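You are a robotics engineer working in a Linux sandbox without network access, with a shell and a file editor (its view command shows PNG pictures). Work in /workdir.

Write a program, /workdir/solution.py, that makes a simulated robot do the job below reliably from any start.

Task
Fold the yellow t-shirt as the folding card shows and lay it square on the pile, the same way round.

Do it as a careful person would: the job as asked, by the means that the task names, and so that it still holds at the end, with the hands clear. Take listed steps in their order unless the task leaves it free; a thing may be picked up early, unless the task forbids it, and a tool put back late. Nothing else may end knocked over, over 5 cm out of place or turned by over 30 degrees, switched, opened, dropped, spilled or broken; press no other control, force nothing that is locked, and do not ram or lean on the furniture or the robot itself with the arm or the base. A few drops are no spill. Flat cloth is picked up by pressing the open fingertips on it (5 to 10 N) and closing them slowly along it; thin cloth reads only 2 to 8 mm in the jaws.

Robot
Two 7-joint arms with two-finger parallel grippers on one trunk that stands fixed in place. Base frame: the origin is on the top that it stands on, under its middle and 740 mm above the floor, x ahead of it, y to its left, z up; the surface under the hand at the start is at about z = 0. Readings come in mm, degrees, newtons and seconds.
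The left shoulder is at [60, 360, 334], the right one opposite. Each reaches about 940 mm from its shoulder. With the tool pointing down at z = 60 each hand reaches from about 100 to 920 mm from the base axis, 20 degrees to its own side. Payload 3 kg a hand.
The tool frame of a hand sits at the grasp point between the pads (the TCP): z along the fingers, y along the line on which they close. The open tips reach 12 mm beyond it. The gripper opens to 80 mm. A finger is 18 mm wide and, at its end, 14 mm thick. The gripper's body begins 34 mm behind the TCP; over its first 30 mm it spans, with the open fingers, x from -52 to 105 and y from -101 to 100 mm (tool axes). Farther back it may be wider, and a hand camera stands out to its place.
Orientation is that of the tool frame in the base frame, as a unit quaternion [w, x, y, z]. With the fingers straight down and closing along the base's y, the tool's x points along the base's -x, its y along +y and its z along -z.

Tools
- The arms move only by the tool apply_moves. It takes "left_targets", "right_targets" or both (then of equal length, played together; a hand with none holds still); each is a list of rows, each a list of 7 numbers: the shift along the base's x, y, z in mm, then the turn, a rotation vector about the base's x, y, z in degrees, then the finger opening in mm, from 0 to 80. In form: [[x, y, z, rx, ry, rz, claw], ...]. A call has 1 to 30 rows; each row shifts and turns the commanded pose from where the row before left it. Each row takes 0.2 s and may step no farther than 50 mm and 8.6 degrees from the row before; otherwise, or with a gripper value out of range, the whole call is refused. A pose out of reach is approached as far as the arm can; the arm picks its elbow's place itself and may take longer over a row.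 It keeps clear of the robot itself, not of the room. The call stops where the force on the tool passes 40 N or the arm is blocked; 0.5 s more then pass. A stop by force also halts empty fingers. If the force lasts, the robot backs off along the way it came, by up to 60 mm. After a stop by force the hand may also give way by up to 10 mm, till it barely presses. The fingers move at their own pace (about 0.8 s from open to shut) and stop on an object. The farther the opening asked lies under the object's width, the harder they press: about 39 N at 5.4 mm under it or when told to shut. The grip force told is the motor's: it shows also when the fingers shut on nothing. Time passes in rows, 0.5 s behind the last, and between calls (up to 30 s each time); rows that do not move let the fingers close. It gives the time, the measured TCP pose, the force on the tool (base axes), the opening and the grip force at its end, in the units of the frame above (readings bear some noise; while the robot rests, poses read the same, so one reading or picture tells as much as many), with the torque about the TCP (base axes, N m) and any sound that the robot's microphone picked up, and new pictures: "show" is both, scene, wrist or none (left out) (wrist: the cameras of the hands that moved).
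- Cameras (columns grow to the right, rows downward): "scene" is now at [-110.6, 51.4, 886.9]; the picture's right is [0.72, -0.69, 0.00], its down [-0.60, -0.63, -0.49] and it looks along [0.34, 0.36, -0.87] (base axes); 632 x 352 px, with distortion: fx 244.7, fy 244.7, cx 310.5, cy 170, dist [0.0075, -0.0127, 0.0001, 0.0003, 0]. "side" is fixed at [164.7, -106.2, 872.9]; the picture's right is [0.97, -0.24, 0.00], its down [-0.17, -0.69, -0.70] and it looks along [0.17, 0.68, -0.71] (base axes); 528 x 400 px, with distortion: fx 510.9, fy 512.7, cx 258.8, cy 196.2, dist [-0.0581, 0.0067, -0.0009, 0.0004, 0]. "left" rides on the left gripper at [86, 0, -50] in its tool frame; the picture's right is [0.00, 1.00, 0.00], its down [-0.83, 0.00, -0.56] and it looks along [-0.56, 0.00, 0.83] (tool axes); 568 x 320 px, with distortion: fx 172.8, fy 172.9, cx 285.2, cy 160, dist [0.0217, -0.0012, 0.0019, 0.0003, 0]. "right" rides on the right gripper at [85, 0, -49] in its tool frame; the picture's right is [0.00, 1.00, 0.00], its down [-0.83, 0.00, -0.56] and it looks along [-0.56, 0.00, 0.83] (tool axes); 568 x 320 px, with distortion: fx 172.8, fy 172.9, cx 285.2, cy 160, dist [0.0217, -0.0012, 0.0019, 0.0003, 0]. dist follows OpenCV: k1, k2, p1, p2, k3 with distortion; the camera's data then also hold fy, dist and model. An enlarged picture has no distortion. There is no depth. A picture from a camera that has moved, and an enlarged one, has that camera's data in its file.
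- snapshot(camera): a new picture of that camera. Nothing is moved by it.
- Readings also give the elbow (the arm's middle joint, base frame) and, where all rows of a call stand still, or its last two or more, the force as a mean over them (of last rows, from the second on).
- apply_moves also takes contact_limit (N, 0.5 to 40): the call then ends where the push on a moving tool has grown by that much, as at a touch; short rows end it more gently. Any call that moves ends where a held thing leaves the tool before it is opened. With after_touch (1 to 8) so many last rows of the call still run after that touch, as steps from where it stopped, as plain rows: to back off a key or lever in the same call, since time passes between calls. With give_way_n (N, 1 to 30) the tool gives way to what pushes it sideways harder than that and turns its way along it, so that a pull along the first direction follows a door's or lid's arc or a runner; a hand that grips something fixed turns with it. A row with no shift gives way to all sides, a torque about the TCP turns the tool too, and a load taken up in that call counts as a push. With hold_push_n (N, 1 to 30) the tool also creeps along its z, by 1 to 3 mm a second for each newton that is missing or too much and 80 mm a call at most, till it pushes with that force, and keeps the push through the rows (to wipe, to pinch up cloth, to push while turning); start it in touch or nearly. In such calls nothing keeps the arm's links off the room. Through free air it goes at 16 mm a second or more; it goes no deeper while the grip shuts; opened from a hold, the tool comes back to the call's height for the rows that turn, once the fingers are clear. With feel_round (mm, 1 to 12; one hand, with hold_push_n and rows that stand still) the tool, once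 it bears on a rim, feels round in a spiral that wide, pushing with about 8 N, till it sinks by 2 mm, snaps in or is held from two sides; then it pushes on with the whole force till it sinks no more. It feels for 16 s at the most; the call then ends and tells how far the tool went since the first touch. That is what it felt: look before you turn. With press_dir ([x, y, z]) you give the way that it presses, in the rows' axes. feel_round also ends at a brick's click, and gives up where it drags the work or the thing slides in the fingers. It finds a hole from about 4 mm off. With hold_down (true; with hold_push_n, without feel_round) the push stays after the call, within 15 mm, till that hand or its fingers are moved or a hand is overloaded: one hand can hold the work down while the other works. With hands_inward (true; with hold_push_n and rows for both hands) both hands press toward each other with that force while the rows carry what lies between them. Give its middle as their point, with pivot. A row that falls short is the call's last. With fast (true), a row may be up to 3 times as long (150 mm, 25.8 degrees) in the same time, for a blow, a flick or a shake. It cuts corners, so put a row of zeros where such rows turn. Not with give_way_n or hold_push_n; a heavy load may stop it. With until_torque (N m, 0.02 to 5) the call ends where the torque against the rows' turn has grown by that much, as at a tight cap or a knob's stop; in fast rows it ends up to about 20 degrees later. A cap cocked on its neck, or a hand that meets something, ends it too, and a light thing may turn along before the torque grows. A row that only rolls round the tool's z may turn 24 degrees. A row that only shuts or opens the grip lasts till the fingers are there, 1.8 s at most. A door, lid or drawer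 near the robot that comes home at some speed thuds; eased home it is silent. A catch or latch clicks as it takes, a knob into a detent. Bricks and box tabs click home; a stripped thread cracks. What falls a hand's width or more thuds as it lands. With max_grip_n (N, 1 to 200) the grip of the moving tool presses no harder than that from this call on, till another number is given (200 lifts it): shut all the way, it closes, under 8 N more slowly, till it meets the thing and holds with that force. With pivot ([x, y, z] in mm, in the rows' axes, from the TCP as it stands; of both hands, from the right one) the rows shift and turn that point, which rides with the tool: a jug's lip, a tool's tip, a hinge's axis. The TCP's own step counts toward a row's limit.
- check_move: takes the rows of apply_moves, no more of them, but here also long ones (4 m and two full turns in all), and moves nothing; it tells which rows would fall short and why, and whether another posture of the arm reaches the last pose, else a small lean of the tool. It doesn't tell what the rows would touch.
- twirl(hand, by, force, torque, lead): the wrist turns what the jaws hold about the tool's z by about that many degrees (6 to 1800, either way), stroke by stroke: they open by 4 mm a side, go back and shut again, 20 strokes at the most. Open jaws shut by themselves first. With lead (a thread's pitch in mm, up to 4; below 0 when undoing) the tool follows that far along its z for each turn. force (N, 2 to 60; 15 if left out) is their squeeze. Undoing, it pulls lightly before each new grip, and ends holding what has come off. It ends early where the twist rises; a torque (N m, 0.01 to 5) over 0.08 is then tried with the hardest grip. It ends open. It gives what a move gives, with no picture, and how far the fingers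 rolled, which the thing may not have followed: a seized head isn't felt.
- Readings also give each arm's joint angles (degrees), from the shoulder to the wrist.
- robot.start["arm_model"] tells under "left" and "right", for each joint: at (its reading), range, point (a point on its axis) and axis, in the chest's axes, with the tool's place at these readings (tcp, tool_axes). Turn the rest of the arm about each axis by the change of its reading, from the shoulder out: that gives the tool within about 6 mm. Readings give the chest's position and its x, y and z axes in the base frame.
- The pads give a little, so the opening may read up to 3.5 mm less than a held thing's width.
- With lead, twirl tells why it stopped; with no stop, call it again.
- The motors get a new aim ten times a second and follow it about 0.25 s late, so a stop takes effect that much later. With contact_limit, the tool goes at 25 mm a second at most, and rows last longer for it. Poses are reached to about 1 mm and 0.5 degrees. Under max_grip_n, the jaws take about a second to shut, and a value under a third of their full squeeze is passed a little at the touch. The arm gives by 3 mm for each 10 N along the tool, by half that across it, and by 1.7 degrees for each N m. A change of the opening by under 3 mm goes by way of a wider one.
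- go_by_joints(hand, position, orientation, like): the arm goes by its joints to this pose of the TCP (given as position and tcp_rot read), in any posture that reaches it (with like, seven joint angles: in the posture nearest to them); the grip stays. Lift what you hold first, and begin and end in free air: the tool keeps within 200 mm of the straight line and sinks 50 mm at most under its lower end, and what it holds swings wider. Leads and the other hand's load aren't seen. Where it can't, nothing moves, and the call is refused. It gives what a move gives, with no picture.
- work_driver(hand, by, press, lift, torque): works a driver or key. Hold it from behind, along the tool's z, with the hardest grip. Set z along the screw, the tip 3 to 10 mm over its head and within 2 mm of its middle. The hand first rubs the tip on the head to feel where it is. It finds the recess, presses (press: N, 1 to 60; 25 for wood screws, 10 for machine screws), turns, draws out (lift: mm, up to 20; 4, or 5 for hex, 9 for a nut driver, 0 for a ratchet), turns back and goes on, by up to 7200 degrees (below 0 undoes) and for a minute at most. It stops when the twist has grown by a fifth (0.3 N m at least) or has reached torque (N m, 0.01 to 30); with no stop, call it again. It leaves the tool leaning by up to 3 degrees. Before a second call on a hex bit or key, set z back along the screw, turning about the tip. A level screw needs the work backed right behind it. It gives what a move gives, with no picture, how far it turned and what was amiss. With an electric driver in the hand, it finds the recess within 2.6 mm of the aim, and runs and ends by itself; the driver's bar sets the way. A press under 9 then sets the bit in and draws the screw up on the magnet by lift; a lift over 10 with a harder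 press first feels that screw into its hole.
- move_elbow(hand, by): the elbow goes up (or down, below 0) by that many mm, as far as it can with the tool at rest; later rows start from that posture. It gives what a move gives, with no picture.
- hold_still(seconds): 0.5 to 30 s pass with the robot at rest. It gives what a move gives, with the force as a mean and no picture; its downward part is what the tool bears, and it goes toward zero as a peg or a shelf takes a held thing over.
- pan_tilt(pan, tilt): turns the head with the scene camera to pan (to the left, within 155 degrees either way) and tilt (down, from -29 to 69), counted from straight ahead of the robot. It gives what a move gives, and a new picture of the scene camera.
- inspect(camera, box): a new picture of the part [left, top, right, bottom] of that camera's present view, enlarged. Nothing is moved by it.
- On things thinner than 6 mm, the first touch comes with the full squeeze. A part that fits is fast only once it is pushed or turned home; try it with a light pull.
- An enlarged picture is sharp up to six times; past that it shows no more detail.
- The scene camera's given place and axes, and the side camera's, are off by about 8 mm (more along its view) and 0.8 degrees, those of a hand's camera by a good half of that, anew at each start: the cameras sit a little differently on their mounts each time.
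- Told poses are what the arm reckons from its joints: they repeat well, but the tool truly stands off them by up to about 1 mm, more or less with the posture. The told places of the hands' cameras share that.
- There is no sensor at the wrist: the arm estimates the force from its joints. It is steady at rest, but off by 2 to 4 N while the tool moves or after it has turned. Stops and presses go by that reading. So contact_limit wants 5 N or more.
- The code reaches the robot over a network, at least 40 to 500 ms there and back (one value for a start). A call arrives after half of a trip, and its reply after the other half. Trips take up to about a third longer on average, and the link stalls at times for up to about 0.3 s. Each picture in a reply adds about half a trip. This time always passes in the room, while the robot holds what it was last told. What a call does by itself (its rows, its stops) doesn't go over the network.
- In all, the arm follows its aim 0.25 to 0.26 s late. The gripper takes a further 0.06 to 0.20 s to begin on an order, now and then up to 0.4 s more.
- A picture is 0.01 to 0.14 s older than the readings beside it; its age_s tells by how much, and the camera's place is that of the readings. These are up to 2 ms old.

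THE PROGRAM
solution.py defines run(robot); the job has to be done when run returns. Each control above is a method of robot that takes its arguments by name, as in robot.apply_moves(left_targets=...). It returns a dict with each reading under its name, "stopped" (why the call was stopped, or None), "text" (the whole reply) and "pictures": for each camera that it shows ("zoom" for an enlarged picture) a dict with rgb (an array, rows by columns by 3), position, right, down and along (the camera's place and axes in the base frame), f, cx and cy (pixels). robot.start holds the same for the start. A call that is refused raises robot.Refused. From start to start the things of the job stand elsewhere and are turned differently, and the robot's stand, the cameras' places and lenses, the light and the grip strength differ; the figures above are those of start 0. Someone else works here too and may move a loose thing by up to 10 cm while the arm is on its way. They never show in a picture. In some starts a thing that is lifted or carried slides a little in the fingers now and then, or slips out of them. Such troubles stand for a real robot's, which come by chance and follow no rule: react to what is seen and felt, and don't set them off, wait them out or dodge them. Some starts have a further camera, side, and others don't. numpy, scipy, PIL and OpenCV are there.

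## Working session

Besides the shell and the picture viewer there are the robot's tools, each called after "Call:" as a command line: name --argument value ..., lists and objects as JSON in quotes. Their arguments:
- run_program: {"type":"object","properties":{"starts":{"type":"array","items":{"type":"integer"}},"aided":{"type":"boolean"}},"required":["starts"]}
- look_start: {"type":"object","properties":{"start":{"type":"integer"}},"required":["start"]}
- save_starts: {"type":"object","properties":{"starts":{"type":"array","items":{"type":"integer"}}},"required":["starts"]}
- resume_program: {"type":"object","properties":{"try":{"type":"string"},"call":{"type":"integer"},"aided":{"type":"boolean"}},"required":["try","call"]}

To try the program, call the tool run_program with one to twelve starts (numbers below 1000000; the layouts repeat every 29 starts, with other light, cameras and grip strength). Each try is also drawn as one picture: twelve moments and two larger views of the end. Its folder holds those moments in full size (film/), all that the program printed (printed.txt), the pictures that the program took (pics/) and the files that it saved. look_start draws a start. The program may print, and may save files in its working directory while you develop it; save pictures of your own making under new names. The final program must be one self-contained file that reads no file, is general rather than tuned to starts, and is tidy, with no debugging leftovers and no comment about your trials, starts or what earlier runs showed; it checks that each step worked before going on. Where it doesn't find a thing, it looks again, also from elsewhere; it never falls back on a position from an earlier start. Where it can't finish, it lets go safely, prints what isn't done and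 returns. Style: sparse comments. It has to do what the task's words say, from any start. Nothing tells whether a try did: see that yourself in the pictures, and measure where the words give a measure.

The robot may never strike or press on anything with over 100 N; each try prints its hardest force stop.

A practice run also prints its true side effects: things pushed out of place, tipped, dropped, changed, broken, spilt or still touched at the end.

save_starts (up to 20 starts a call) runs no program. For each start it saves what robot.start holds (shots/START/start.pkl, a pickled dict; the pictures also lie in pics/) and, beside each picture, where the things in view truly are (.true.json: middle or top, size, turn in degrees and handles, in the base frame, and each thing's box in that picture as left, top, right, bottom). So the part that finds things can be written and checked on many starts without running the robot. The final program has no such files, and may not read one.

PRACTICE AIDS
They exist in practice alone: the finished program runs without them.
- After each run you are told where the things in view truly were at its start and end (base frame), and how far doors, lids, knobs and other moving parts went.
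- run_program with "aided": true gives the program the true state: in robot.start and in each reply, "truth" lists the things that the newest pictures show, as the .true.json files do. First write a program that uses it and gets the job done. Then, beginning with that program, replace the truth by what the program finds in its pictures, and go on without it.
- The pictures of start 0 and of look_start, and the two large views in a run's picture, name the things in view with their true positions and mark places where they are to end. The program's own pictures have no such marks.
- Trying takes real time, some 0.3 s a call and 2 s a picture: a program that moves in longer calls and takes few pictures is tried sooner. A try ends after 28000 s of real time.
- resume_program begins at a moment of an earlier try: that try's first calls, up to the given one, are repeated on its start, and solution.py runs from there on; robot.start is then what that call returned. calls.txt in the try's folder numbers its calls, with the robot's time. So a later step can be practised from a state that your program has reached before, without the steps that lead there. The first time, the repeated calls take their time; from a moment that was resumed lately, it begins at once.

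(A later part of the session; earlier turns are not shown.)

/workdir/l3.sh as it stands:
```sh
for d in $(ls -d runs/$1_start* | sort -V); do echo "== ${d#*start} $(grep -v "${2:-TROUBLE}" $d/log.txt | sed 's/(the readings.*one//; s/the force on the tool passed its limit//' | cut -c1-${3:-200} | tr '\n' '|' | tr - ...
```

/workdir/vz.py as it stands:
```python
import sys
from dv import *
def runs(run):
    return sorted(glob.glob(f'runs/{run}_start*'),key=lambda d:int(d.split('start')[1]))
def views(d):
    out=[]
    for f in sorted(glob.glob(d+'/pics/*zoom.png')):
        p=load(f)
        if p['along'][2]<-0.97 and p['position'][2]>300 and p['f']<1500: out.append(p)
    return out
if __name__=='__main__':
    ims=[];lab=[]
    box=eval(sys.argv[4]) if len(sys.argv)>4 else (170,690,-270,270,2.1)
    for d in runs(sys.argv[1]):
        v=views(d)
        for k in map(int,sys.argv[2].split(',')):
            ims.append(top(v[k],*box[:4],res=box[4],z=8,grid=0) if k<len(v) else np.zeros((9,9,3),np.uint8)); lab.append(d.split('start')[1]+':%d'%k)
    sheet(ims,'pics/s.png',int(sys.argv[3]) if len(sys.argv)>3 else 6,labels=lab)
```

```bash
cd /workdir; cat src/c_arms.py src/d_see.py
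```

```text
# ---------------------------------------------------------------- moving

class Arms:
    def __init__(self, robot):
        self.robot, self.now = robot, robot.start
        self.gap = dict.fromkeys(HANDS, 80.0)
        self.widest = 375.0
        if LEFT not in robot.start['pictures']: robot.start['pictures'].update(robot.snapshot(camera=LEFT)['pictures'])  # dbg

    def pose(self, hand):
        return np.array(self.now[hand + '_position'], float), Rotation.from_quat(np.roll(self.now[hand + '_tcp_rot'], -1)).as_matrix()

    def holds(self, hand):
        return 1.3 < self.now[hand + '_finger_gap'] < 20

    def heed(self, reply):
        self.now = reply
        TUNE['elbow'] = max(TUNE.get('elbow', 0), reply['left_elbow'][1])  # dbg
        if reply['stopped'] or 'short by' in reply['text']:  # dbg
            note('!!', [l[:230] for l in self.now['text'].split('\n') if 'short' in l or 'stopped' in l], *[(self.now[h + '_position'], self.now[h + '_joint angles']) for h in HANDS])  # dbg
        if reply['stopped']:
            raise Stopped(reply['stopped'])

    def play(self, rows, **options):
        for first in range(0, len(next(iter(rows.values()))), 30):
            targets = {h + '_targets': [[float(x) for x in row] for row in r[first:first + 30]] for h, r in rows.items()}
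            self.heed(self.robot.apply_moves(**targets, **options))

    def move(self, legs, length=45.0, within=15):
        rows = steps({h: self.pose(h) for h in legs[0]}, legs, length)
        self.play({h: [[*row, self.gap[h]] for row in rows[h]] for h in rows})
        if any(np.linalg.norm(self.pose(h)[0] - legs[-1][h][0]) > within for h in rows):
            raise Trouble('a pose is out of reach')

    def carry(self, legs, length):
        """Moves with cloth in the fingers. If one hand loses it, the other lays it back."""
        start = {h: self.pose(h) for h in legs[0]}
        try:
            self.move(legs, length)
        finally:
            if not all(map(self.holds, start)):
                done = int(np.argmin([sum(np.linalg.norm(leg[h][0] - self.pose(h)[0]) for h in start) for leg in legs]))
                note('!! slipped at', done, [self.now[h + '_finger_gap'] for h in start])  # dbg
                if any(map(self.holds, start)):
                    self.move(legs[:done][::-1] + [start], length)
                raise NoHold('the cloth slipped out of the fingers')

    def grip(self, hands, gap, rows=2, **options):
        self.gap.update(dict.fromkeys(hands, gap))
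        self.play({h: [[0] * 6 + [gap]] * rows for h in hands}, **options)

    def shift(self, hands, by, length=45.0):
        self.move([{h: (self.pose(h)[0] + by, self.pose(h)[1]) for h in hands}], length)

    def rise(self, hands, z=200, away=(0, 0)):
        """Up and upright, moving `away` and a little apart once the fingers are clear."""
        legs = [{}, {}]
        for h in hands:
            place, axes = self.pose(h)
            if place[2] < z - 10:
                aside = np.add(away, [0, 35 * SIDE[h] * (len(hands) - 1)])
                for leg, share, height in zip(legs, (.3, 1), (max(place[2], .6 * z), z)):
                    leg[h] = eased(h, place[:2] + share * aside, height, yaw_of(axes))
        if legs[0]:
            self.move(legs, within=z / 2.5)

    def release(self):
        """Opens both hands and lifts them clear, whatever has gone before."""
        for move in (lambda: self.grip(HANDS, 80, 4), lambda: self.shift(HANDS, [0, 0, 50]), lambda: self.rise(HANDS, 260)):
            with suppress(Trouble, self.robot.Refused):
                move()

    def travel(self, hand, legs, swing=None):
        """Goes to the first of the legs, in a posture that suits them all."""
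        goal, swing = legs[0][hand], best_swing(hand, legs, self.widest)[1] if swing is None else swing
        if drawn_in(hand, self.pose(hand)):
            self.move([{hand: drawn_in(hand, self.pose(hand))}], within=60)
        end = drawn_in(hand, goal) or goal
        for stations in ([end], [eased(hand, end[0][:2] + [40, 60 * SIDE[hand]], 380, yaw_of(end[1])), end]):
            with suppress(self.robot.Refused):
                for place, axes in stations:
                    self.heed(self.robot.go_by_joints(
                        hand=hand, position=place.tolist(), like=posture(hand, (place, axes), swing).tolist(),
                        orientation=np.roll(Rotation.from_matrix(axes).as_quat(), 1).tolist()))
                if end is not goal:
                    self.move([{hand: goal}])
                return
            note('!! refused', hand, place, self.now[hand + '_joint angles'])  # dbg
        raise Trouble(f'the {hand} arm finds no way')

    def park_right(self):
        place = pose([400, -430], 400, 0)
        if np.linalg.norm(self.pose(RIGHT)[0] - place[0]) > 30:
            self.travel(RIGHT, [{RIGHT: place}])

    def look(self, xy, yaw=0):
        """A picture from straight above the place."""
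        self.rise(HANDS)
        self.park_right()
        if self.gap[LEFT] < 60:
            self.grip([LEFT], 80)
        xy = np.array([np.clip(xy[0], 245, 480), xy[1]])
        self.travel(LEFT, [{LEFT: eased(LEFT, xy + 57 * heading(yaw), 400, yaw, -25 * heading(yaw))}])
        height, width = self.robot.start['pictures'][LEFT]['rgb'].shape[:2]
        box = [int(share * size) for share, size in zip((.27, .08, .73, .78), (width, height) * 2)]
        reply = self.robot.inspect(camera=LEFT, box=box)
        spy(reply)  # dbg
        return reply['pictures']['zoom']

    def press(self, pinches):
        """Lowers the open fingertips till the arm gives as much as their push should make it."""
        aim = {p.hand: p.height for p in pinches}
        for _ in range(6):
            lack = {p.hand: np.clip(GIVE * p.push + aim[p.hand] - self.pose(p.hand)[0][2], 0, 5) for p in pinches}
            if max(lack.values()) < .5:
                break
            aim = {h: aim[h] - lack[h] for h in aim}
            self.play({h: [[0, 0, -lack[h] / 2, 0, 0, 0, self.gap[h]]] * 2 for h in aim})
        if TUNE.get('press'): note('  press', _, [self.pose(h)[0][2] for h in aim], [self.pose(h)[0][2] - aim[h] for h in aim], [self.now[h + '_contact_force'][2] for h in aim])  # dbg

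    def pinch(self, pinches):
        """Presses the open fingertips on the cloth and shuts them along it, the inner one staying where it is."""
        for _ in range(3):
            self.gap.update({p.hand: p.gap for p in pinches})
            self.move(approach(pinches)[1:3])
            with suppress(Stopped):
                self.press(pinches)
            self.gap.update({p.hand: 0 for p in pinches})
            for _ in range(3):
                with suppress(Stopped):
                    gaps = [self.now[p.hand + '_finger_gap'] for p in pinches]
                    n = int(max(gaps) / 13) + 1
                    self.play({p.hand: [[*(-p.out * gap / 2 / n), 0, 0, 0, 0, gap * left / n] for left in range(n)[::-1]] + [[0] * 7, [0, 0, 8, 0, 0, 0, 0]]
                               for p, gap in zip(pinches, gaps)})
                    break
            note(' shut', [self.now[p.hand + '_finger_gap'] for p in pinches])  # dbg
            pinches = [p for p in pinches if not self.holds(p.hand)]
            if not pinches:
                return
            self.play({p.hand: [[*(p.out * p.gap / 4), 0, 0, 0, 0, p.gap * part] for part in (.5, 1)] for p in pinches})
            for p in pinches:
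                p.depth, p.gap, p.push = p.depth + 3, min(p.gap + 7, 80), p.push + 2
        raise NoHold('the fingers get no hold of the cloth')


# ---------------------------------------------------------------- seeing

def yellow(rgb):
    r, g, b = np.moveaxis(rgb.astype(float), -1, 0)
    return (r > 1.7 * b + 10) & (g > .55 * r) & (g > 1.45 * b) & (r > 40)


def red(rgb):
    r, g, b = np.moveaxis(rgb.astype(float), -1, 0)
    return (r > 1.7 * g + 5) & (r > 1.3 * b) & (g < 1.45 * b + 5) & (r > 35)


class Camera:
    """The camera that took a picture, corrected by `error`: a shift and a turn in its own axes."""

    def __init__(self, picture, error):
        axes = np.transpose([picture[a] for a in ('right', 'down', 'along')])
        self.place, self.axes = picture['position'] + axes @ error[:3], axes @ turn(error[3:])
        self.f, self.centre = picture['f'], np.array([picture['cx'], picture['cy']])

    def pixels(self, points):
        rays = (points - self.place) @ self.axes
        return self.centre + self.f * rays[..., :2] / np.maximum(rays[..., 2:], 1e-3)

    def points(self, pixels, z):
        rays = np.c_[(pixels - self.centre) / self.f, np.ones(len(pixels))] @ self.axes.T
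        return self.place + rays * (z - self.place[2]) / rays[:, 2:]


def largest(mask):
    """The outline of the largest blob of a mask, and that blob filled."""
    mask = cv2.morphologyEx(cv2.morphologyEx(mask.astype(np.uint8), cv2.MORPH_OPEN, np.ones((3, 3))), cv2.MORPH_CLOSE, np.ones((3, 3)))
    outline = max(cv2.findContours(mask, cv2.RETR_EXTERNAL, cv2.CHAIN_APPROX_NONE)[0], key=cv2.contourArea, default=np.zeros((1, 1, 2), np.int32))
    return outline[:, 0], cv2.drawContours(np.zeros_like(mask), [outline], -1, 1, -1)


def mount_error(pictures):
    """How the camera sits on the hand, from pictures of the spread shirt: its outline must be the same in all."""
    outlines, masks = zip(*[largest(yellow(p['rgb'])) for p in pictures])
    outlines = [o[np.all((o > 3) & (o < np.array(m.shape[::-1]) - 4), axis=1)][::3] for o, m in zip(outlines, masks)]
    inside = gaussian_filter(cv2.distanceTransform(masks[0], cv2.DIST_L2, 5) - cv2.distanceTransform(1 - masks[0], cv2.DIST_L2, 5), 1.5)
    usual = np.array([4, 4, 5, .4, .4, .4])

    def misfit(x):
        points = np.vstack([Camera(p, x * usual).points(o, 3) for p, o in zip(pictures[1:], outlines[1:])])
        return np.r_[map_coordinates(inside, Camera(pictures[0], x * usual).pixels(points).T[::-1], order=1, output=float, mode='nearest') - .6, 2 * x]
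    fit = least_squares(misfit, least_squares(misfit, np.zeros(6), loss='soft_l1').x, loss='cauchy')
    note('mount', fit.x * usual, np.percentile(np.abs(misfit(np.zeros(6))), [50, 90]), np.percentile(np.abs(fit.fun), [50, 90]))  # dbg
    return fit.x * usual if np.median(np.abs(fit.fun)) < 1 and np.abs(fit.x).max() < 5 else np.zeros(6)


def patch(picture, error, colour, z, cell=1.5):
    """The largest patch of that colour, seen on a level plane at height z, as a grid of points."""
    xs, ys = np.meshgrid(np.arange(60, 860, cell), np.arange(-600, 1050, cell), indexing='ij')
    pixels = np.clip(Camera(picture, error).pixels(np.stack([xs, ys, np.full_like(xs, z)], -1)), -9, 9999).astype(np.float32)
    mask = largest(colour(cv2.remap(np.ascontiguousarray(picture['rgb']), pixels, None, cv2.INTER_LINEAR)))[1] > 0
    return Patch(np.stack([xs[mask], ys[mask]], 1), cell)


class Patch:
    def __init__(self, points, cell):
        self.points, self.area = points, len(points) * cell ** 2

    @property
    def middle(self):
        return self.points.mean(0)

    def rim(self, frame, places, across=True):
        """Lowest and highest v at each u of `places`, or lowest and highest u at each v."""
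        along, other = frame.local(self.points)[::1 if across else -1]
        bands = [other[np.abs(along - place) < 5] for place in places]
        if min(map(len, bands)) == 0:
            raise Trouble('the shirt has not the shape that it should have')
        return np.array([np.percentile(band, [.3, 99.7]) for band in bands]).T

    def bounds(self, frame):
        return np.percentile(frame.local(self.points), [.2, 99.8], axis=1).T

    def squared(self, angle, side=1, spread=20):
        """A frame about its middle, turned from `angle` so that the box around the patch is smallest."""
        frames = [Frame(self.middle, angle + by, side) for by in np.arange(-spread, spread + 1)]
        sample = Patch(self.points[::7], 1)
        return min(frames, key=lambda f: np.prod(np.diff(np.percentile(f.local(sample.points), [1.5, 98.5], axis=1), axis=0)))

    def aligned(self, frame, first, last, weights):
        """The frame turned along the side edges (weighted low v, high v), between two shares of the length."""
        for _ in range(2):
            places = np.interp(np.linspace(first, last, 14), [0, 1], self.bounds(frame)[0])
            line = np.dot(weights, self.rim(frame, places))
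            slope = np.median([(line[j] - line[i]) / (places[j] - places[i]) for i in range(14) for j in range(i + 4, 14)])
            frame = frame.moved(0, 0, frame.side * np.degrees(np.arctan(slope)))
        return frame


def spread_frame(cloth):
    """Frame of the spread shirt, from the middle of its hem; v points to the side that the arms can lift best."""
    def hem_length(frame):
        u = frame.local(cloth.points)[0]
        return np.sum(u < np.percentile(u, .05) + 10)
    frame = max((Frame(cloth.middle, angle, 1 if cloth.middle[1] < -50 else -1) for angle in range(-40, 41, 2)), key=hem_length)
    frame = cloth.aligned(frame, .06, .45, (.5, .5))
    start = cloth.bounds(frame)[0, 0]
    return frame.moved(start, cloth.rim(frame, start + np.arange(30, 200, 20)).mean())


def half_frame(cloth, lane):
    """Frame of the shirt with one side folded in, from the hem's end of that fold."""
    frame = cloth.aligned(lane, .09, .82, (1, 0))
    start = cloth.bounds(frame)[0, 0]
    return frame.moved(start, np.median(cloth.rim(frame, start + np.arange(40, 380, 20))[0]))


def box_frame(cloth, angle):
    """Frame about the middle of a folded shirt, and its length and width."""
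    frame = cloth.aligned(cloth.squared(angle), .12, .8, (.5, .5))
    (start, end), _ = cloth.bounds(frame)
    low, high = np.median(cloth.rim(frame, np.linspace(start + 25, end - 45, 9)), axis=1)
    return frame.moved((start + end) / 2, (low + high) / 2), np.array([end - start, high - low])


def pile_frame(pile):
    """Frame of the top shirt of the pile, with u towards the end where the shoulders slope away from the collar."""
    def filled(frame):
        u = frame.local(pile.points)[0]
        return np.sum(u > u.max() - 20)
    square = pile.squared(0, spread=45)
    return box_frame(pile, min((square.moved(0, 0, by) for by in (0, 90, 180, -90)), key=filled).angle)
```

```bash
cd /workdir; cat src/e_job.py src/dev.py
```

```text
# ---------------------------------------------------------------- the job

def expect(what, found, wanted, within):
    if np.any(np.abs(np.subtract(found, wanted)) > within):
        raise Trouble(f'{what}: {np.round(found)} mm, where {np.round(wanted)} were expected')


class Job:
    def __init__(self, robot):
        self.robot, self.arms = robot, Arms(robot)
        self.error = np.zeros(6)
        self.picture = self.cloth = self.frame = self.home = self.length = self.pile = self.size = None

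    def find(self, colour, z, area, guess):
        """Looks down at the guess, then further afield, and once more from right above what it finds."""
        for place in [guess] + [np.array([400.0, y]) for y in (0, 300, 550, -200) if y < self.arms.widest + 200]:
            for _ in range(3):
                self.picture = self.arms.look(place)
                found = patch(self.picture, self.error, colour, z)
                if found.area < area / 4:
                    break
                if np.linalg.norm(found.middle - place) < 60 and found.area > area:
                    return found
                place = found.middle
        raise Trouble('the shirt is not to be seen' if colour is yellow else 'the pile is not to be seen')

    def see_shirt(self, guess, z):
        self.cloth = self.find(yellow, z, 15e3, guess)

    def see_folded(self, guess, z):
        """Finds the folded shirt near the frame `guess` and gives its length and width."""
        self.see_shirt(guess.origin, z)
        self.frame, size = box_frame(self.cloth, guess.angle)
        return size

    def see_pile(self, guess):
        self.pile, self.size = pile_frame(self.find(red, 35, 25e3, guess))
        self.arms.widest = max(375, self.pile.origin[1] + 60)
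        note('pile', self.pile.origin, self.pile.angle, self.size)  # dbg

    def take(self, pinches, legs, swing=None):
        for p in sorted(pinches, key=lambda p: p.hand):
            self.arms.travel(p.hand, approach(pinches) + legs, swing if p.hand == LEFT else None)
        self.arms.pinch(pinches)

    def let_go(self, gap, way):
        self.arms.grip(HANDS, gap)
        self.arms.shift(HANDS, way, 25)
        self.arms.rise(HANDS, away=(30, 0))

    def carry_over(self, pinches, legs, away, swing=None):
        """The fingers open before the last leg and brush the edge flat."""
        self.take(pinches, legs, swing)
        self.arms.carry(legs[:-1], 22)
        self.arms.grip(HANDS, 36)
        self.arms.move(legs[-1:], 14, 40)
        self.arms.rise(HANDS, away=away)

    def slide(self, goal, floor=0, period=90):
        """Turns and shifts the folded shirt with the open fingertips pressed on its middle."""
        start = self.frame
        least = nearest(goal.angle - start.angle, 0, 360)
        azimuth = bearing((start.origin + goal.origin) / 2 - SHOULDER[LEFT][:2])
        plans = [sliding_legs(start.origin, goal.origin, 1.025 * by, nearest(start.angle, azimuth - 45 - by / 2, period) + more, floor)
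                 for by in (least, least - np.copysign(360, least)) if abs(by) < 215 for more in (0, -period, period)]
        legs = min(plans, key=lambda plan: best_swing(LEFT, plan, self.arms.widest)[0])
        self.arms.travel(LEFT, legs)
        self.arms.move(legs[1:3])
        self.arms.grip([LEFT], 80, 4, hold_push_n=9)
        self.arms.play({LEFT: [[*row, 80] for row in steps(legs[2], legs[3:], 14)[LEFT]]}, hold_push_n=9)
        self.arms.shift([LEFT], [0, 0, 50])
        return self.see_folded(goal, floor + 15)

    def corners(self, frame, end, shift=0, **manner):
        """Pinches at the corners of the hem (end 0) or of the shoulders (end 1), moved to the right by `shift`."""
        way = frame.u * (2 * end - 1)
        sides = self.cloth.rim(frame, [self.cloth.bounds(frame)[0, end] - (2 * end - 1) * 45])[:, 0]
        places = sides.mean() - shift + max(np.ptp(sides) / 2 - 21, 72) * np.array([1, -1])
        rims = self.cloth.rim(frame, places, across=False)[end]
        return [Pinch(h, frame.at(u, v), way, frame.angle - 90 * SIDE[h], **manner) for h, u, v in zip(HANDS, rims, places)]

    def survey(self):
        def glimpse(colour, z, otherwise):
            best = max((patch(p, np.zeros(6), colour, z, 4) for p in self.robot.start['pictures'].values()), key=lambda p: p.area)
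            return best.middle if best.area > 8e3 else otherwise
        self.arms.rise(HANDS, 370)
        self.see_shirt(glimpse(yellow, 2, np.array([430.0, 100])), 3)
        first, middle = self.picture, self.cloth.middle
        self.error = mount_error([first, self.arms.look(middle + [20, -40], -180), self.arms.look(middle + [-40, 140])])
        self.cloth = patch(first, self.error, yellow, 3)
        self.home = spread_frame(self.cloth).at(230, 0)
        self.see_pile(glimpse(red, 35, middle + [-130, 350]))

    def flip(self):
        shirt = spread_frame(self.cloth)
        (_, self.length), (other, span) = self.cloth.bounds(shirt)
        expect('the two sleeves reach out by', [span, -other], (span - other) / 2, 20)
        lane = flipping_lane(shirt)
        near, far = HANDS[::shirt.side]
        across = abs(lane.angle) > 45
        up = 25 if across else np.interp(np.linalg.norm(shirt.at(18, 150) - SHOULDER[near][:2]), [265, 285], [30, 18])
        side, = self.cloth.rim(shirt, [up + 10])[1]
        top, = self.cloth.rim(shirt, [.79 * span], across=False)[1]
        note('spread', shirt.origin, shirt.angle, self.length, span, side, top, self.cloth.area)  # dbg
        hem = Pinch(near, shirt.at(up, side), shirt.v, 180 * across, lean=0, push=5)
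        sleeve = Pinch(far, shirt.at(top, .79 * span), unit(shirt.u + .85 * shirt.v), 0)
        legs = flip_legs(shirt, lane, hem, sleeve)
        self.take([hem, sleeve], legs)
        self.arms.carry(legs[:4], 35)
        self.arms.carry(legs[4:], 25)
        self.let_go(50, [*(5 * lane.v), 70])
        self.see_shirt(lane.at(225, 0), 4)
        self.frame = half_frame(self.cloth, lane)
        expect('the shirt with one side in measures', self.cloth.bounds(self.frame)[:, 1], [self.length, span + self.size[1] / 2], 45)

    def fold_side(self):
        frame = half_frame(self.cloth, self.frame)
        u, v = frame.local(self.cloth.points)
        side, tip = self.cloth.rim(frame, [25])[1, 0], np.percentile(v[u > 270], 99.8)
        note('half', frame.origin, frame.angle, u.max(), self.cloth.rim(frame, [25, 120, 220])[1], u[(u > 270) & (v > tip - 10)].mean(), tip, 'collar', np.mean(np.percentile(v[u > u.max() - 14], [0, 100])))  # dbg
        near, far = HANDS[::frame.side]
        corner = frame.at(np.percentile(u[np.abs(v - side + 20) < 20], .3) + 18, side)
        pinches = [Pinch(near, corner, frame.v, frame.angle + 180 * (abs(frame.angle) > 45), 32, lean=0, push=5),
                   Pinch(far, frame.at(u[(u > 270) & (v > tip - 10)].mean(), tip), frame.v, frame.angle, 36)]
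        goals = [p.spot - 2 * (frame.local(p.spot)[1] - self.size[1] - more) * frame.v for p, more in zip(pinches, TUNE.get('crease', (6, 18)))]
        legs = fold_legs(pinches, goals, (45, 55), (30, 40))
        self.take(pinches, legs)
        self.arms.carry(legs, 25)
        self.let_go(70, [*(-20 * frame.v), 50])
        size = self.see_folded(frame.moved(225, 90), 10)
        note('strip', self.frame.origin, self.frame.angle, size, np.diff(self.cloth.rim(self.frame, [-200, -100, 0, 100, 170]), axis=0))  # dbg
        expect('the shirt with both sides in measures', size, [self.length - 10, self.size[1] + 10], [45, 30])

    def fold_hem(self):
        self.frame, (length, _) = box_frame(self.cloth, self.frame.angle)
        goal = folding_place(self.home).moved(length / 2, 0, -.05 * self.frame.angle)
        for _ in range(2):
            room = min(np.linalg.norm(self.frame.at(14 - length / 2, 75 * SIDE[h]) - SHOULDER[h][:2]) for h in HANDS)
            if abs(self.frame.angle) < 20 and room > 274:
                break
            length, _ = self.slide(goal, period=180)
            note('slid', goal.local(self.frame.origin), self.frame.angle, length, np.diff(self.cloth.rim(self.frame, [-200, -100, 0, 100, 170]), axis=0))  # dbg
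        strip = self.frame
        lower, upper = self.cloth.aligned(strip, .03, .45, (.5, .5)), self.cloth.aligned(strip, .5, .92, (.5, .5))
        pinches = self.corners(lower, 0, spare=6, lean=2, push=6)
        # The hem keeps inside the left edge, since it lags that way when the bundle is drawn on to the pile.
        hem, chest = (np.diff(self.cloth.rim(frame, [u]), axis=0).item() for frame, u in ((lower, 30 - length / 2), (upper, length / 2 - 75)))
        aside = np.clip(TUNE.get('inside', 12) + (hem - chest) / 2, 4, 13)
        middle = np.mean([p.edge for p in self.corners(upper, 1)], axis=0) - (34 + TUNE.get('short', 41)) * upper.u - aside * upper.v
        goals = [middle + SIDE[h] * np.linalg.norm(pinches[0].spot - pinches[1].spot) / 2 * upper.v for h in HANDS]
        back = min(100, max(strip.at(length / 2, 0)[0] - self.home[0] - 255, beyond_reach(goals[1]) - 15))
        back *= back > 30
        note(' back', back, 'aside', aside)  # dbg
        self.carry_over(pinches, hem_legs(pinches, goals, back, self.length - 8 - length), -30 * strip.u, -60 if back else None)
        size = self.see_folded(Frame(strip.at(100 - back, 0), upper.angle), 18)
        note('packet', self.frame.origin, self.frame.angle, size, np.diff(self.cloth.bounds(self.frame)).T)  # dbg
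        expect('the shirt with its hem up measures', size, self.size + [20, 10], [45, 30])

    def turn_over(self):
        self.frame, (length, _) = box_frame(self.cloth, self.frame.angle)
        beyond = beyond_reach(self.frame.at(length / 2 - 40, -75))
        if beyond > 15:
            length, _ = self.slide(Frame(self.frame.origin - [beyond + 5, 0], 0))
            note('nearer', self.frame.origin, self.frame.angle, length)  # dbg
        packet = self.frame
        pinches = self.corners(packet, 1, 6, depth=np.clip(length - 160, 62, TUNE.get('deep', 71)), spare=8, height=22, lean=5, push=10)
        hanging = length / 2 + np.mean([packet.local(p.spot)[0] for p in pinches])
        self.carry_over(pinches, turning_legs(pinches, -packet.u, hanging), 60 * packet.u)
        size = self.see_folded(packet.moved(-100, 0, 180), 18)
        note('bundle', self.frame.origin, self.frame.angle, size, np.diff(self.cloth.bounds(self.frame)).T)  # dbg
        expect('the turned shirt measures', size, self.size + [5, 10], [45, 30])

    def stack(self):
        self.frame, size = box_frame(self.cloth, self.frame.angle)
        self.see_pile(self.pile.origin)
        pile, way = self.pile, pulling_way(self.pile)
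        ready = Frame(pile.origin - way * (2 * rim_along(pile, self.size, way) + 122), pile.angle)
        for _ in range(3):
            if abs(nearest(self.frame.angle - ready.angle, 0, 360)) < 5 and np.linalg.norm(self.frame.origin - ready.origin) < 30:
                break
            size = self.slide(ready)
            note('ready', ready.local(self.frame.origin), self.frame.angle - ready.angle, size, np.diff(self.cloth.bounds(self.frame)).T, 'alpha', bearing(way) - pile.angle)  # dbg
        pinch = leading_pinch(self.frame, size, bearing(way) - pile.angle)
        legs = drawing_legs(self.frame, pile, self.size, pinch, way)
        self.take([pinch], legs)
        self.arms.carry(legs, 18)
        place, axes = self.arms.pose(LEFT)
        self.arms.move([{LEFT: (np.r_[place[:2], 64], axes)}], 10)
        self.arms.gap[LEFT] = 50
        self.arms.play({LEFT: [[*(pinch.out * 6), 0, 0, 0, 0, gap] for gap in (22, 36, 50)] + [[0] * 6 + [50]] * 2})
        self.arms.shift([LEFT], [0, 0, 40], 25)
        self.arms.rise([LEFT], away=(100, -60))
        if TUNE.get('look'): size = self.see_folded(pile, 58); note('placed', pile.local(self.frame.origin), self.frame.angle - pile.angle, size, self.cloth.bounds(pile))  # dbg
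        self.smooth(place[:2], bearing(pinch.out))
        size = self.see_folded(pile, 58)
        note('after', pile.local(self.frame.origin), self.frame.angle - pile.angle, size, self.cloth.bounds(pile))  # dbg

    def smooth(self, xy, angle):
        """Presses the fingertips on the top of the pile and spreads them across `angle`."""
        z, gap = TUNE.get('smooth', (63, 30))
        plans = [[{LEFT: eased(LEFT, xy + [50, -40], 200, yaw)}, {LEFT: eased(LEFT, xy, 115, yaw)},
                  {LEFT: eased(LEFT, xy, z, yaw, about=heading(angle + 90))}] for yaw in (angle, angle + 180)]
        legs = min(plans, key=lambda plan: best_swing(LEFT, plan, self.arms.widest)[0])
        self.arms.travel(LEFT, legs)
        self.arms.grip([LEFT], gap)
        self.arms.move(legs[1:], 20)
        self.arms.gap[LEFT] = 80
        self.arms.play({LEFT: [[0] * 6 + [g] for g in np.linspace(gap, 80, 6)[1:]]})
        self.arms.move(legs[1::-1])

    def attempt(self, step):
        """Tries a step again, after a new look, as long as a lost hold leaves the shirt as it was."""
        for left in (2, 1, 0):
            try:
                return step()
            except NoHold:
                note('!! again')  # dbg
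                before = self.cloth
                self.arms.release()
                self.see_shirt(before.middle, 10)
                if not left or abs(self.cloth.area / before.area - 1) > .12:
                    raise


def run(robot):
    job = Job(robot)
    setup(job)  # dbg
    steps_left = [(job.survey, 'find the shirt and the pile'), (job.flip, 'turn it face down and fold one side in'),
                  (job.fold_side, 'fold the other side in'), (job.fold_hem, 'fold the hem up'),
                  (job.turn_over, 'turn it over'), (job.stack, 'lay it square on the pile')]
    try:
        while steps_left:
            job.attempt(steps_left[0][0])
            steps_left.pop(0)
        after(job)  # dbg
    except (Trouble, robot.Refused) as trouble:
        job.arms.release()
        print(f'Not done: {"; ".join(name for _, name in steps_left)} ({trouble})')
        note('TROUBLE', trouble)  # dbg
TUNE = {}
def setup(job): pass
def after(job): pass
def _fmt(x):
    if isinstance(x, np.ndarray): x = x.tolist()
    if isinstance(x, (list, tuple)): return '[' + ' '.join(map(_fmt, x)) + ']'
    if isinstance(x, (float, np.floating)): return f'{x:.1f}' if abs(x) < 20 else f'{x:.0f}'
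    return str(x)
def note(*a):
    with open('log.txt', 'a') as f: print(*map(_fmt, a), file=f)
def spy(reply):
    if 'truth' not in reply: note('look -')
    for t in reply.get('truth', []):
        if t['name'] == 'yellow t-shirt': note('  top', t['top_z'])
        if t['name'] == 'yellow t-shirt' and t['top_z'] > 50 and t['lies_open'] < .4: TUNE['truth'] = t
def corners(job): pass
```

```bash
cd /workdir; sh l3.sh 058 'mount\|spread\|^pile\|half' 200; cat vs.py | head -60
```

```text
== 406  top 8|top 8|top 8|top 8|shut [2.9 3]|top 36|shut [2.9 4.2]|top 43|strip [400 449] 86 [431 180] [[177 180 182 176 175]]|top 43|slid [-4.8 8.8] 6.2 401 [[177 177 178 177 174]]|back 100 aside 13|shut [5 4.3]|top 41|packet [508 381] 7.2 [218 177] [[218 179]]|top 40|nearer [404 381] -0.6 221|shut [8.2 8.3]|!! [right hand out of reach, approached as far as the arm can: row 1 (row 1: the arm would meet the robot's body; short by 7 mm and 2 degrees)] [[244 446 48] [-118 30 69 165 -35 47 -99]] [[237 302|TROUBLE a pose is out of reach|
== 407  top 8|top 8|top 8|top 8|shut [3.6 3.6]|top 31|shut [3 4.2]|top 36|strip [463 271] 1.3 [429 182] [[178 180 182 185 186]]|top 37|slid [-8 10.3] 3.4 408 [[176 185 179 186 183]]|back 47 aside 9|shut [6 6]|top 42|packet [564 234] 4.1 [227 183] [[227 184]]|shut [8.6 8]|top 43|bundle [439 214] 176 [210 178] [[210 180]]|top 43|top 38|ready [-0.1 -0.1] 2.3 [211 182] [[211 185]] alpha 105|!! [stopped in row 3 (left hand): at 40 N ] [[412 426 18.9] [-35 21 26 160 31 -1.4 -12.9]] [[400 -430 400] [-11 -39 -0.5 144 -0.3 74 -11.3]]|shut [7]|top 76|after [1 -5.6] 1.4 [208 194] [[-102 105] [-105 98]]|corners [[-89 88] [-97 -98] [94 -109] [82 103]] elbow 567|
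== 410  top 8|top 8|top 8|top 8|shut [3.2 2.9]|top 28|shut [4 4]|top 38|strip [466 104] -0.6 [435 188] [[179 191 191 186 186]]|top 38|slid [2.2 6.9] -0.2 423 [[182 189 189 185 185]]|back -0 aside 11.3|shut [4.7 3.6]|top 48|packet [569 88] 1.8 [225 191] [[225 191]]|shut [7.9 9.4]|top 47|bundle [459 76] 176 [195 188] [[195 189]]|top 47|top 45|ready [1.3 -1.8] 2.1 [198 191] [[198 192]] alpha 103|shut [7.9]|top 78|after [-9.8 0.5] -5.7 [210 183] [[-120 99] [-95 102]]|corners [[-83 107] [-121 -82] [72 -102] [88 74]] elbow 418|
== 413  top 8|top 8|top 8|top 8|shut [4.8 4.8]|top 36|shut [3.7 4.1]|top 53|strip [365 423] 85 [433 183] [[183 185 187 182 180]]|!! [stopped in row 4 (left hand): at 40 N ] [[365 423 17.1] [-12.5 16.7 0.7 168 0.3 -4.2 73]] [[400 -430 400] [-11.6 -39 0 144 0 74 -11.6]]|TROUBLE stopped in row 4 (left hand): at 40 N |
== 414  top 8|top 8|top 8|top 8|shut [4.1 3.6]|top 38|!! refused right [249 -179 200] [-11 -39 -0.5 145 -0.3 74 -11.3]|!! refused right [249 -179 200] [27 -58 0.8 158 0.7 80 26]|TROUBLE the right arm finds no way|
== 415  top 8|top 8|top 8|top 8|top 8|shut [3 3]|top 32|shut [3 3.4]|top 38|strip [466 268] 2.1 [428 191] [[182 189 192 189 191]]|top 37|slid [-6.4 3.8] 2 409 [[182 191 194 194 188]]|back 48 aside 8.3|shut [4.9 4.9]|top 40|packet [564 235] 4.4 [222 193] [[222 195]]|shut [6.8 7.6]|top 43|bundle [452 217] 175 [200 187] [[200 188]]|top 43|top 39|ready [2 2] -1.4 [202 190] [[202 191]] alpha 120|shut [8.4]|top 75|after [0.9 -4.2] 0.7 [203 202] [[-100 103] [-108 101]]|corners [[-89 95] [-99 -102] [97 -116] [98 79]] elbow 567|
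== 419  top 8|top 8|top 8|top 8|shut [5 3.6]|top 36|shut [3.4 3.6]|top 39|strip [450 19.3] 1.6 [434 181] [[179 183 180 182 183]]|back -0 aside 11.3|shut [4.8 5.5]|top 39|packet [549 18.4] 0.9 [229 186] [[229 187]]|shut [8.6 9.1]|top 40|bundle [418 7] 175 [212 184] [[212 185]]|top 40|top 39|ready [0.8 -6] -0.8 [215 186] [[215 188]] alpha 119|shut [8.4]|top 75|after [-8.7 1.3] -4.5 [214 184] [[-117 100] [-97 98]]|corners [[-115 -80] [78 -97] [93 91] [-100 102]] elbow 418|
== 421  top 8|top 8|top 8|top 8|shut [3.9 3]|top 40|shut [3.7 3.8]|top 46|strip [449 24] 0.9 [426 185] [[174 182 188 188 186]]|back -0 aside 9.3|shut [5.2 4.7]|top 42|packet [548 23] 1.8 [228 189] [[228 191]]|shut [9.2 10.1]|top 48|bundle [430 17.4] 185 [211 185] [[211 188]]|top 48|top 38|ready [3.1 -2.9] -1.7 [212 189] [[212 190]] alpha 95|shut [9]|top 75|after [-1.9 -1] -3.4 [211 190] [[-109 106] [-101 96]]|corners [[-93 98] [-111 -89] [76 -102] [95 87]] elbow 416|
== 422  top 8|top 8|top 8|top 8|top 8|shut [4.2 3.5]|top 31|shut [2.8 3]|top 45|strip [450 23] 0.3 [431 182] [[171 178 183 182 188]]|back -0 aside 5.3|shut [4 4.8]|top 42|packet [549 23] 2 [231 185] [[231 186]]|shut [8.5 8.2]|top 38|bundle [430 11.3] 178 [213 179] [[213 182]]|top 38|top 33|ready [-1.2 -4.4] -1.9 [214 183] [[214 186]] alpha 104|shut [8.2]|top 74|after [-7.8 7] -3.6 [216 184] [[-118 102] [-89 104]]|corners [[-104 107] [-114 -79] [81 -85] [94 93]] elbow 414|
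== 423  top 8|top 8|top 8|top 8|shut [5 3.2]|top 34|shut [2.8 4.4]|top 48|strip [459 -107] 3.4 [434 184] [[182 188 186 183 184]]|top 47|slid [-5.3 1.8] 0.9 423 [[181 186 185 182 185]]|back 0 aside 11|shut [4.6 3.8]|top 55|packet [585 -112] 2.7 [228 187] [[228 191]]|shut [7.2 8.8]|top 44|bundle [468 -117] 183 [207 183] [[207 188]]|top 44|top 40|ready [2.7 -2.3] -2.3 [209 187] [[209 193]] alpha 90|shut [8.9]|top 83|after [-4 17] -7.7 [206 190] [[-114 104] [-85 118]]|corners [[-116 -69] [70 -89] [102 84] [-70 113]] elbow 394|
== 428  top 8|top 8|top 8|top 8|shut [3.9 3.1]|top 29|shut [2.5 3.1]|top 43|strip [449 24] 1.5 [432 184] [[179 185 186 183 183]]|back -0 aside 10.5|shut [3.4 3.9]|top 47|packet [546 22] 2.7 [231 188] [[231 188]]|shut [9.2 9.8]|top 44|bundle [423 11.7] 180 [210 180] [[210 184]]|top 44|top 39|ready [0.7 0] -1.6 [210 185] [[210 189]] alpha 99|shut [8.1]|top 79|after [-5.8 4.5] -3.1 [214 185] [[-114 102] [-94 99]]|corners [[-92 105] [-115 -79] [82 -95] [90 92]] elbow 414|
== 429  top 8|top 8|top 8|top 8|shut [5 2.8]|top 39|shut [3.6 3.4]|top 45|strip [453 19.2] 0.5 [437 185] [[181 185 185 186 185]]|back -0 aside 11.3|shut [3.6 4.8]|top 48|packet [553 16] 0.5 [229 188] [[229 188]]|shut [7 8.1]|top 38|bundle [432 7.6] 174 [209 185] [[209 188]]|top 38|top 35|ready [2.4 -0.7] -0.5 [210 192] [[210 194]] alpha 103|shut [9]|top 73|after [-6.1 -1.2] -6.3 [210 195] [[-114 104] [-104 102]]|corners [[-97 105] [-114 -83] [76 -106] [97 79]] elbow 417|
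import sys
from vz import *
# usage: vs.py RUN starts 'stage,stage' cols px ; stages: half strip bundle ready placed after (last look before that log line)
def yc(p,z):
    r_,g,b=np.moveaxis(p['rgb'].astype(float),-1,0); m=((r_>1.7*b+10)&(g>.55*r_)&(g>1.45*b)&(r_>40)).astype(np.uint8)
    n,l,st,ce=cv2.connectedComponentsWithStats(m); k=1+st[1:,4].argmax(); j,i=st[k,0]+st[k,2]/2,st[k,1]+st[k,3]/2
    ray=p['along']+p['right']*(j-p['cx'])/p['f']+p['down']*(i-p['cy'])/p['f']; return p['position']+ray*(z-p['position'][2])/ray[2]
Z=dict(packet=18,nearer=18,sleeve=6,half=4,strip=10,bundle=18,ready=18,placed=58,after=58)
ims=[];lab=[];px=int(sys.argv[5])
for d in runs(sys.argv[1]):
    s=d.split('start')[1]
    if sys.argv[2]!='all' and s not in sys.argv[2].split(','): continue
    v=[load(f) for f in sorted(glob.glob(d+'/pics/*zoom.png'))]; at={}; k=-1
    for l in open(d+'/log.txt'):
        w=l.split()[0]
        if w in('top','look'): k+=1; t=l.split()[1]
        elif '055' in d: k+={'mount':3}.get(w,w in 'pile half strip slid packet nearer bundle ready placed after'.split()); at[w]=(k,'')
        else: at[w]=(k,t if k>=0 else '')
    for st in sys.argv[3].split(','):
        if st not in at: ims.append(np.zeros((9,9,3),np.uint8)); lab.append(''); continue
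        p=v[at[st][0]]; z=Z.get(st,58); c=yc(p,z); hf=140 if st in('strip','bundle','ready','packet','nearer') else 160
        if st in('strip','half','sleeve') and 'full' not in sys.argv: c=c+([130,0,0] if c[1]<380 else [0,130,0]); hf=120 if st=="strip" else 190
        elif st in('strip','half','sleeve'): hf=240
        ims.append(top(p,c[0]-hf,c[0]+hf,c[1]-hf,c[1]+hf,res=2*hf/px,z=z,grid=0)); lab.append(f'{s} {st} {at[st][1]}')
sheet(ims,'pics/s.png',int(sys.argv[4]),labels=lab)
```

```bash
cd /workdir; python vs.py 058 all packet,bundle,after 6 250; ls runs/058_start406* | head -30
```

```text
calls.txt
film
film.png
log.txt
pics
printed.txt
solution.py
```

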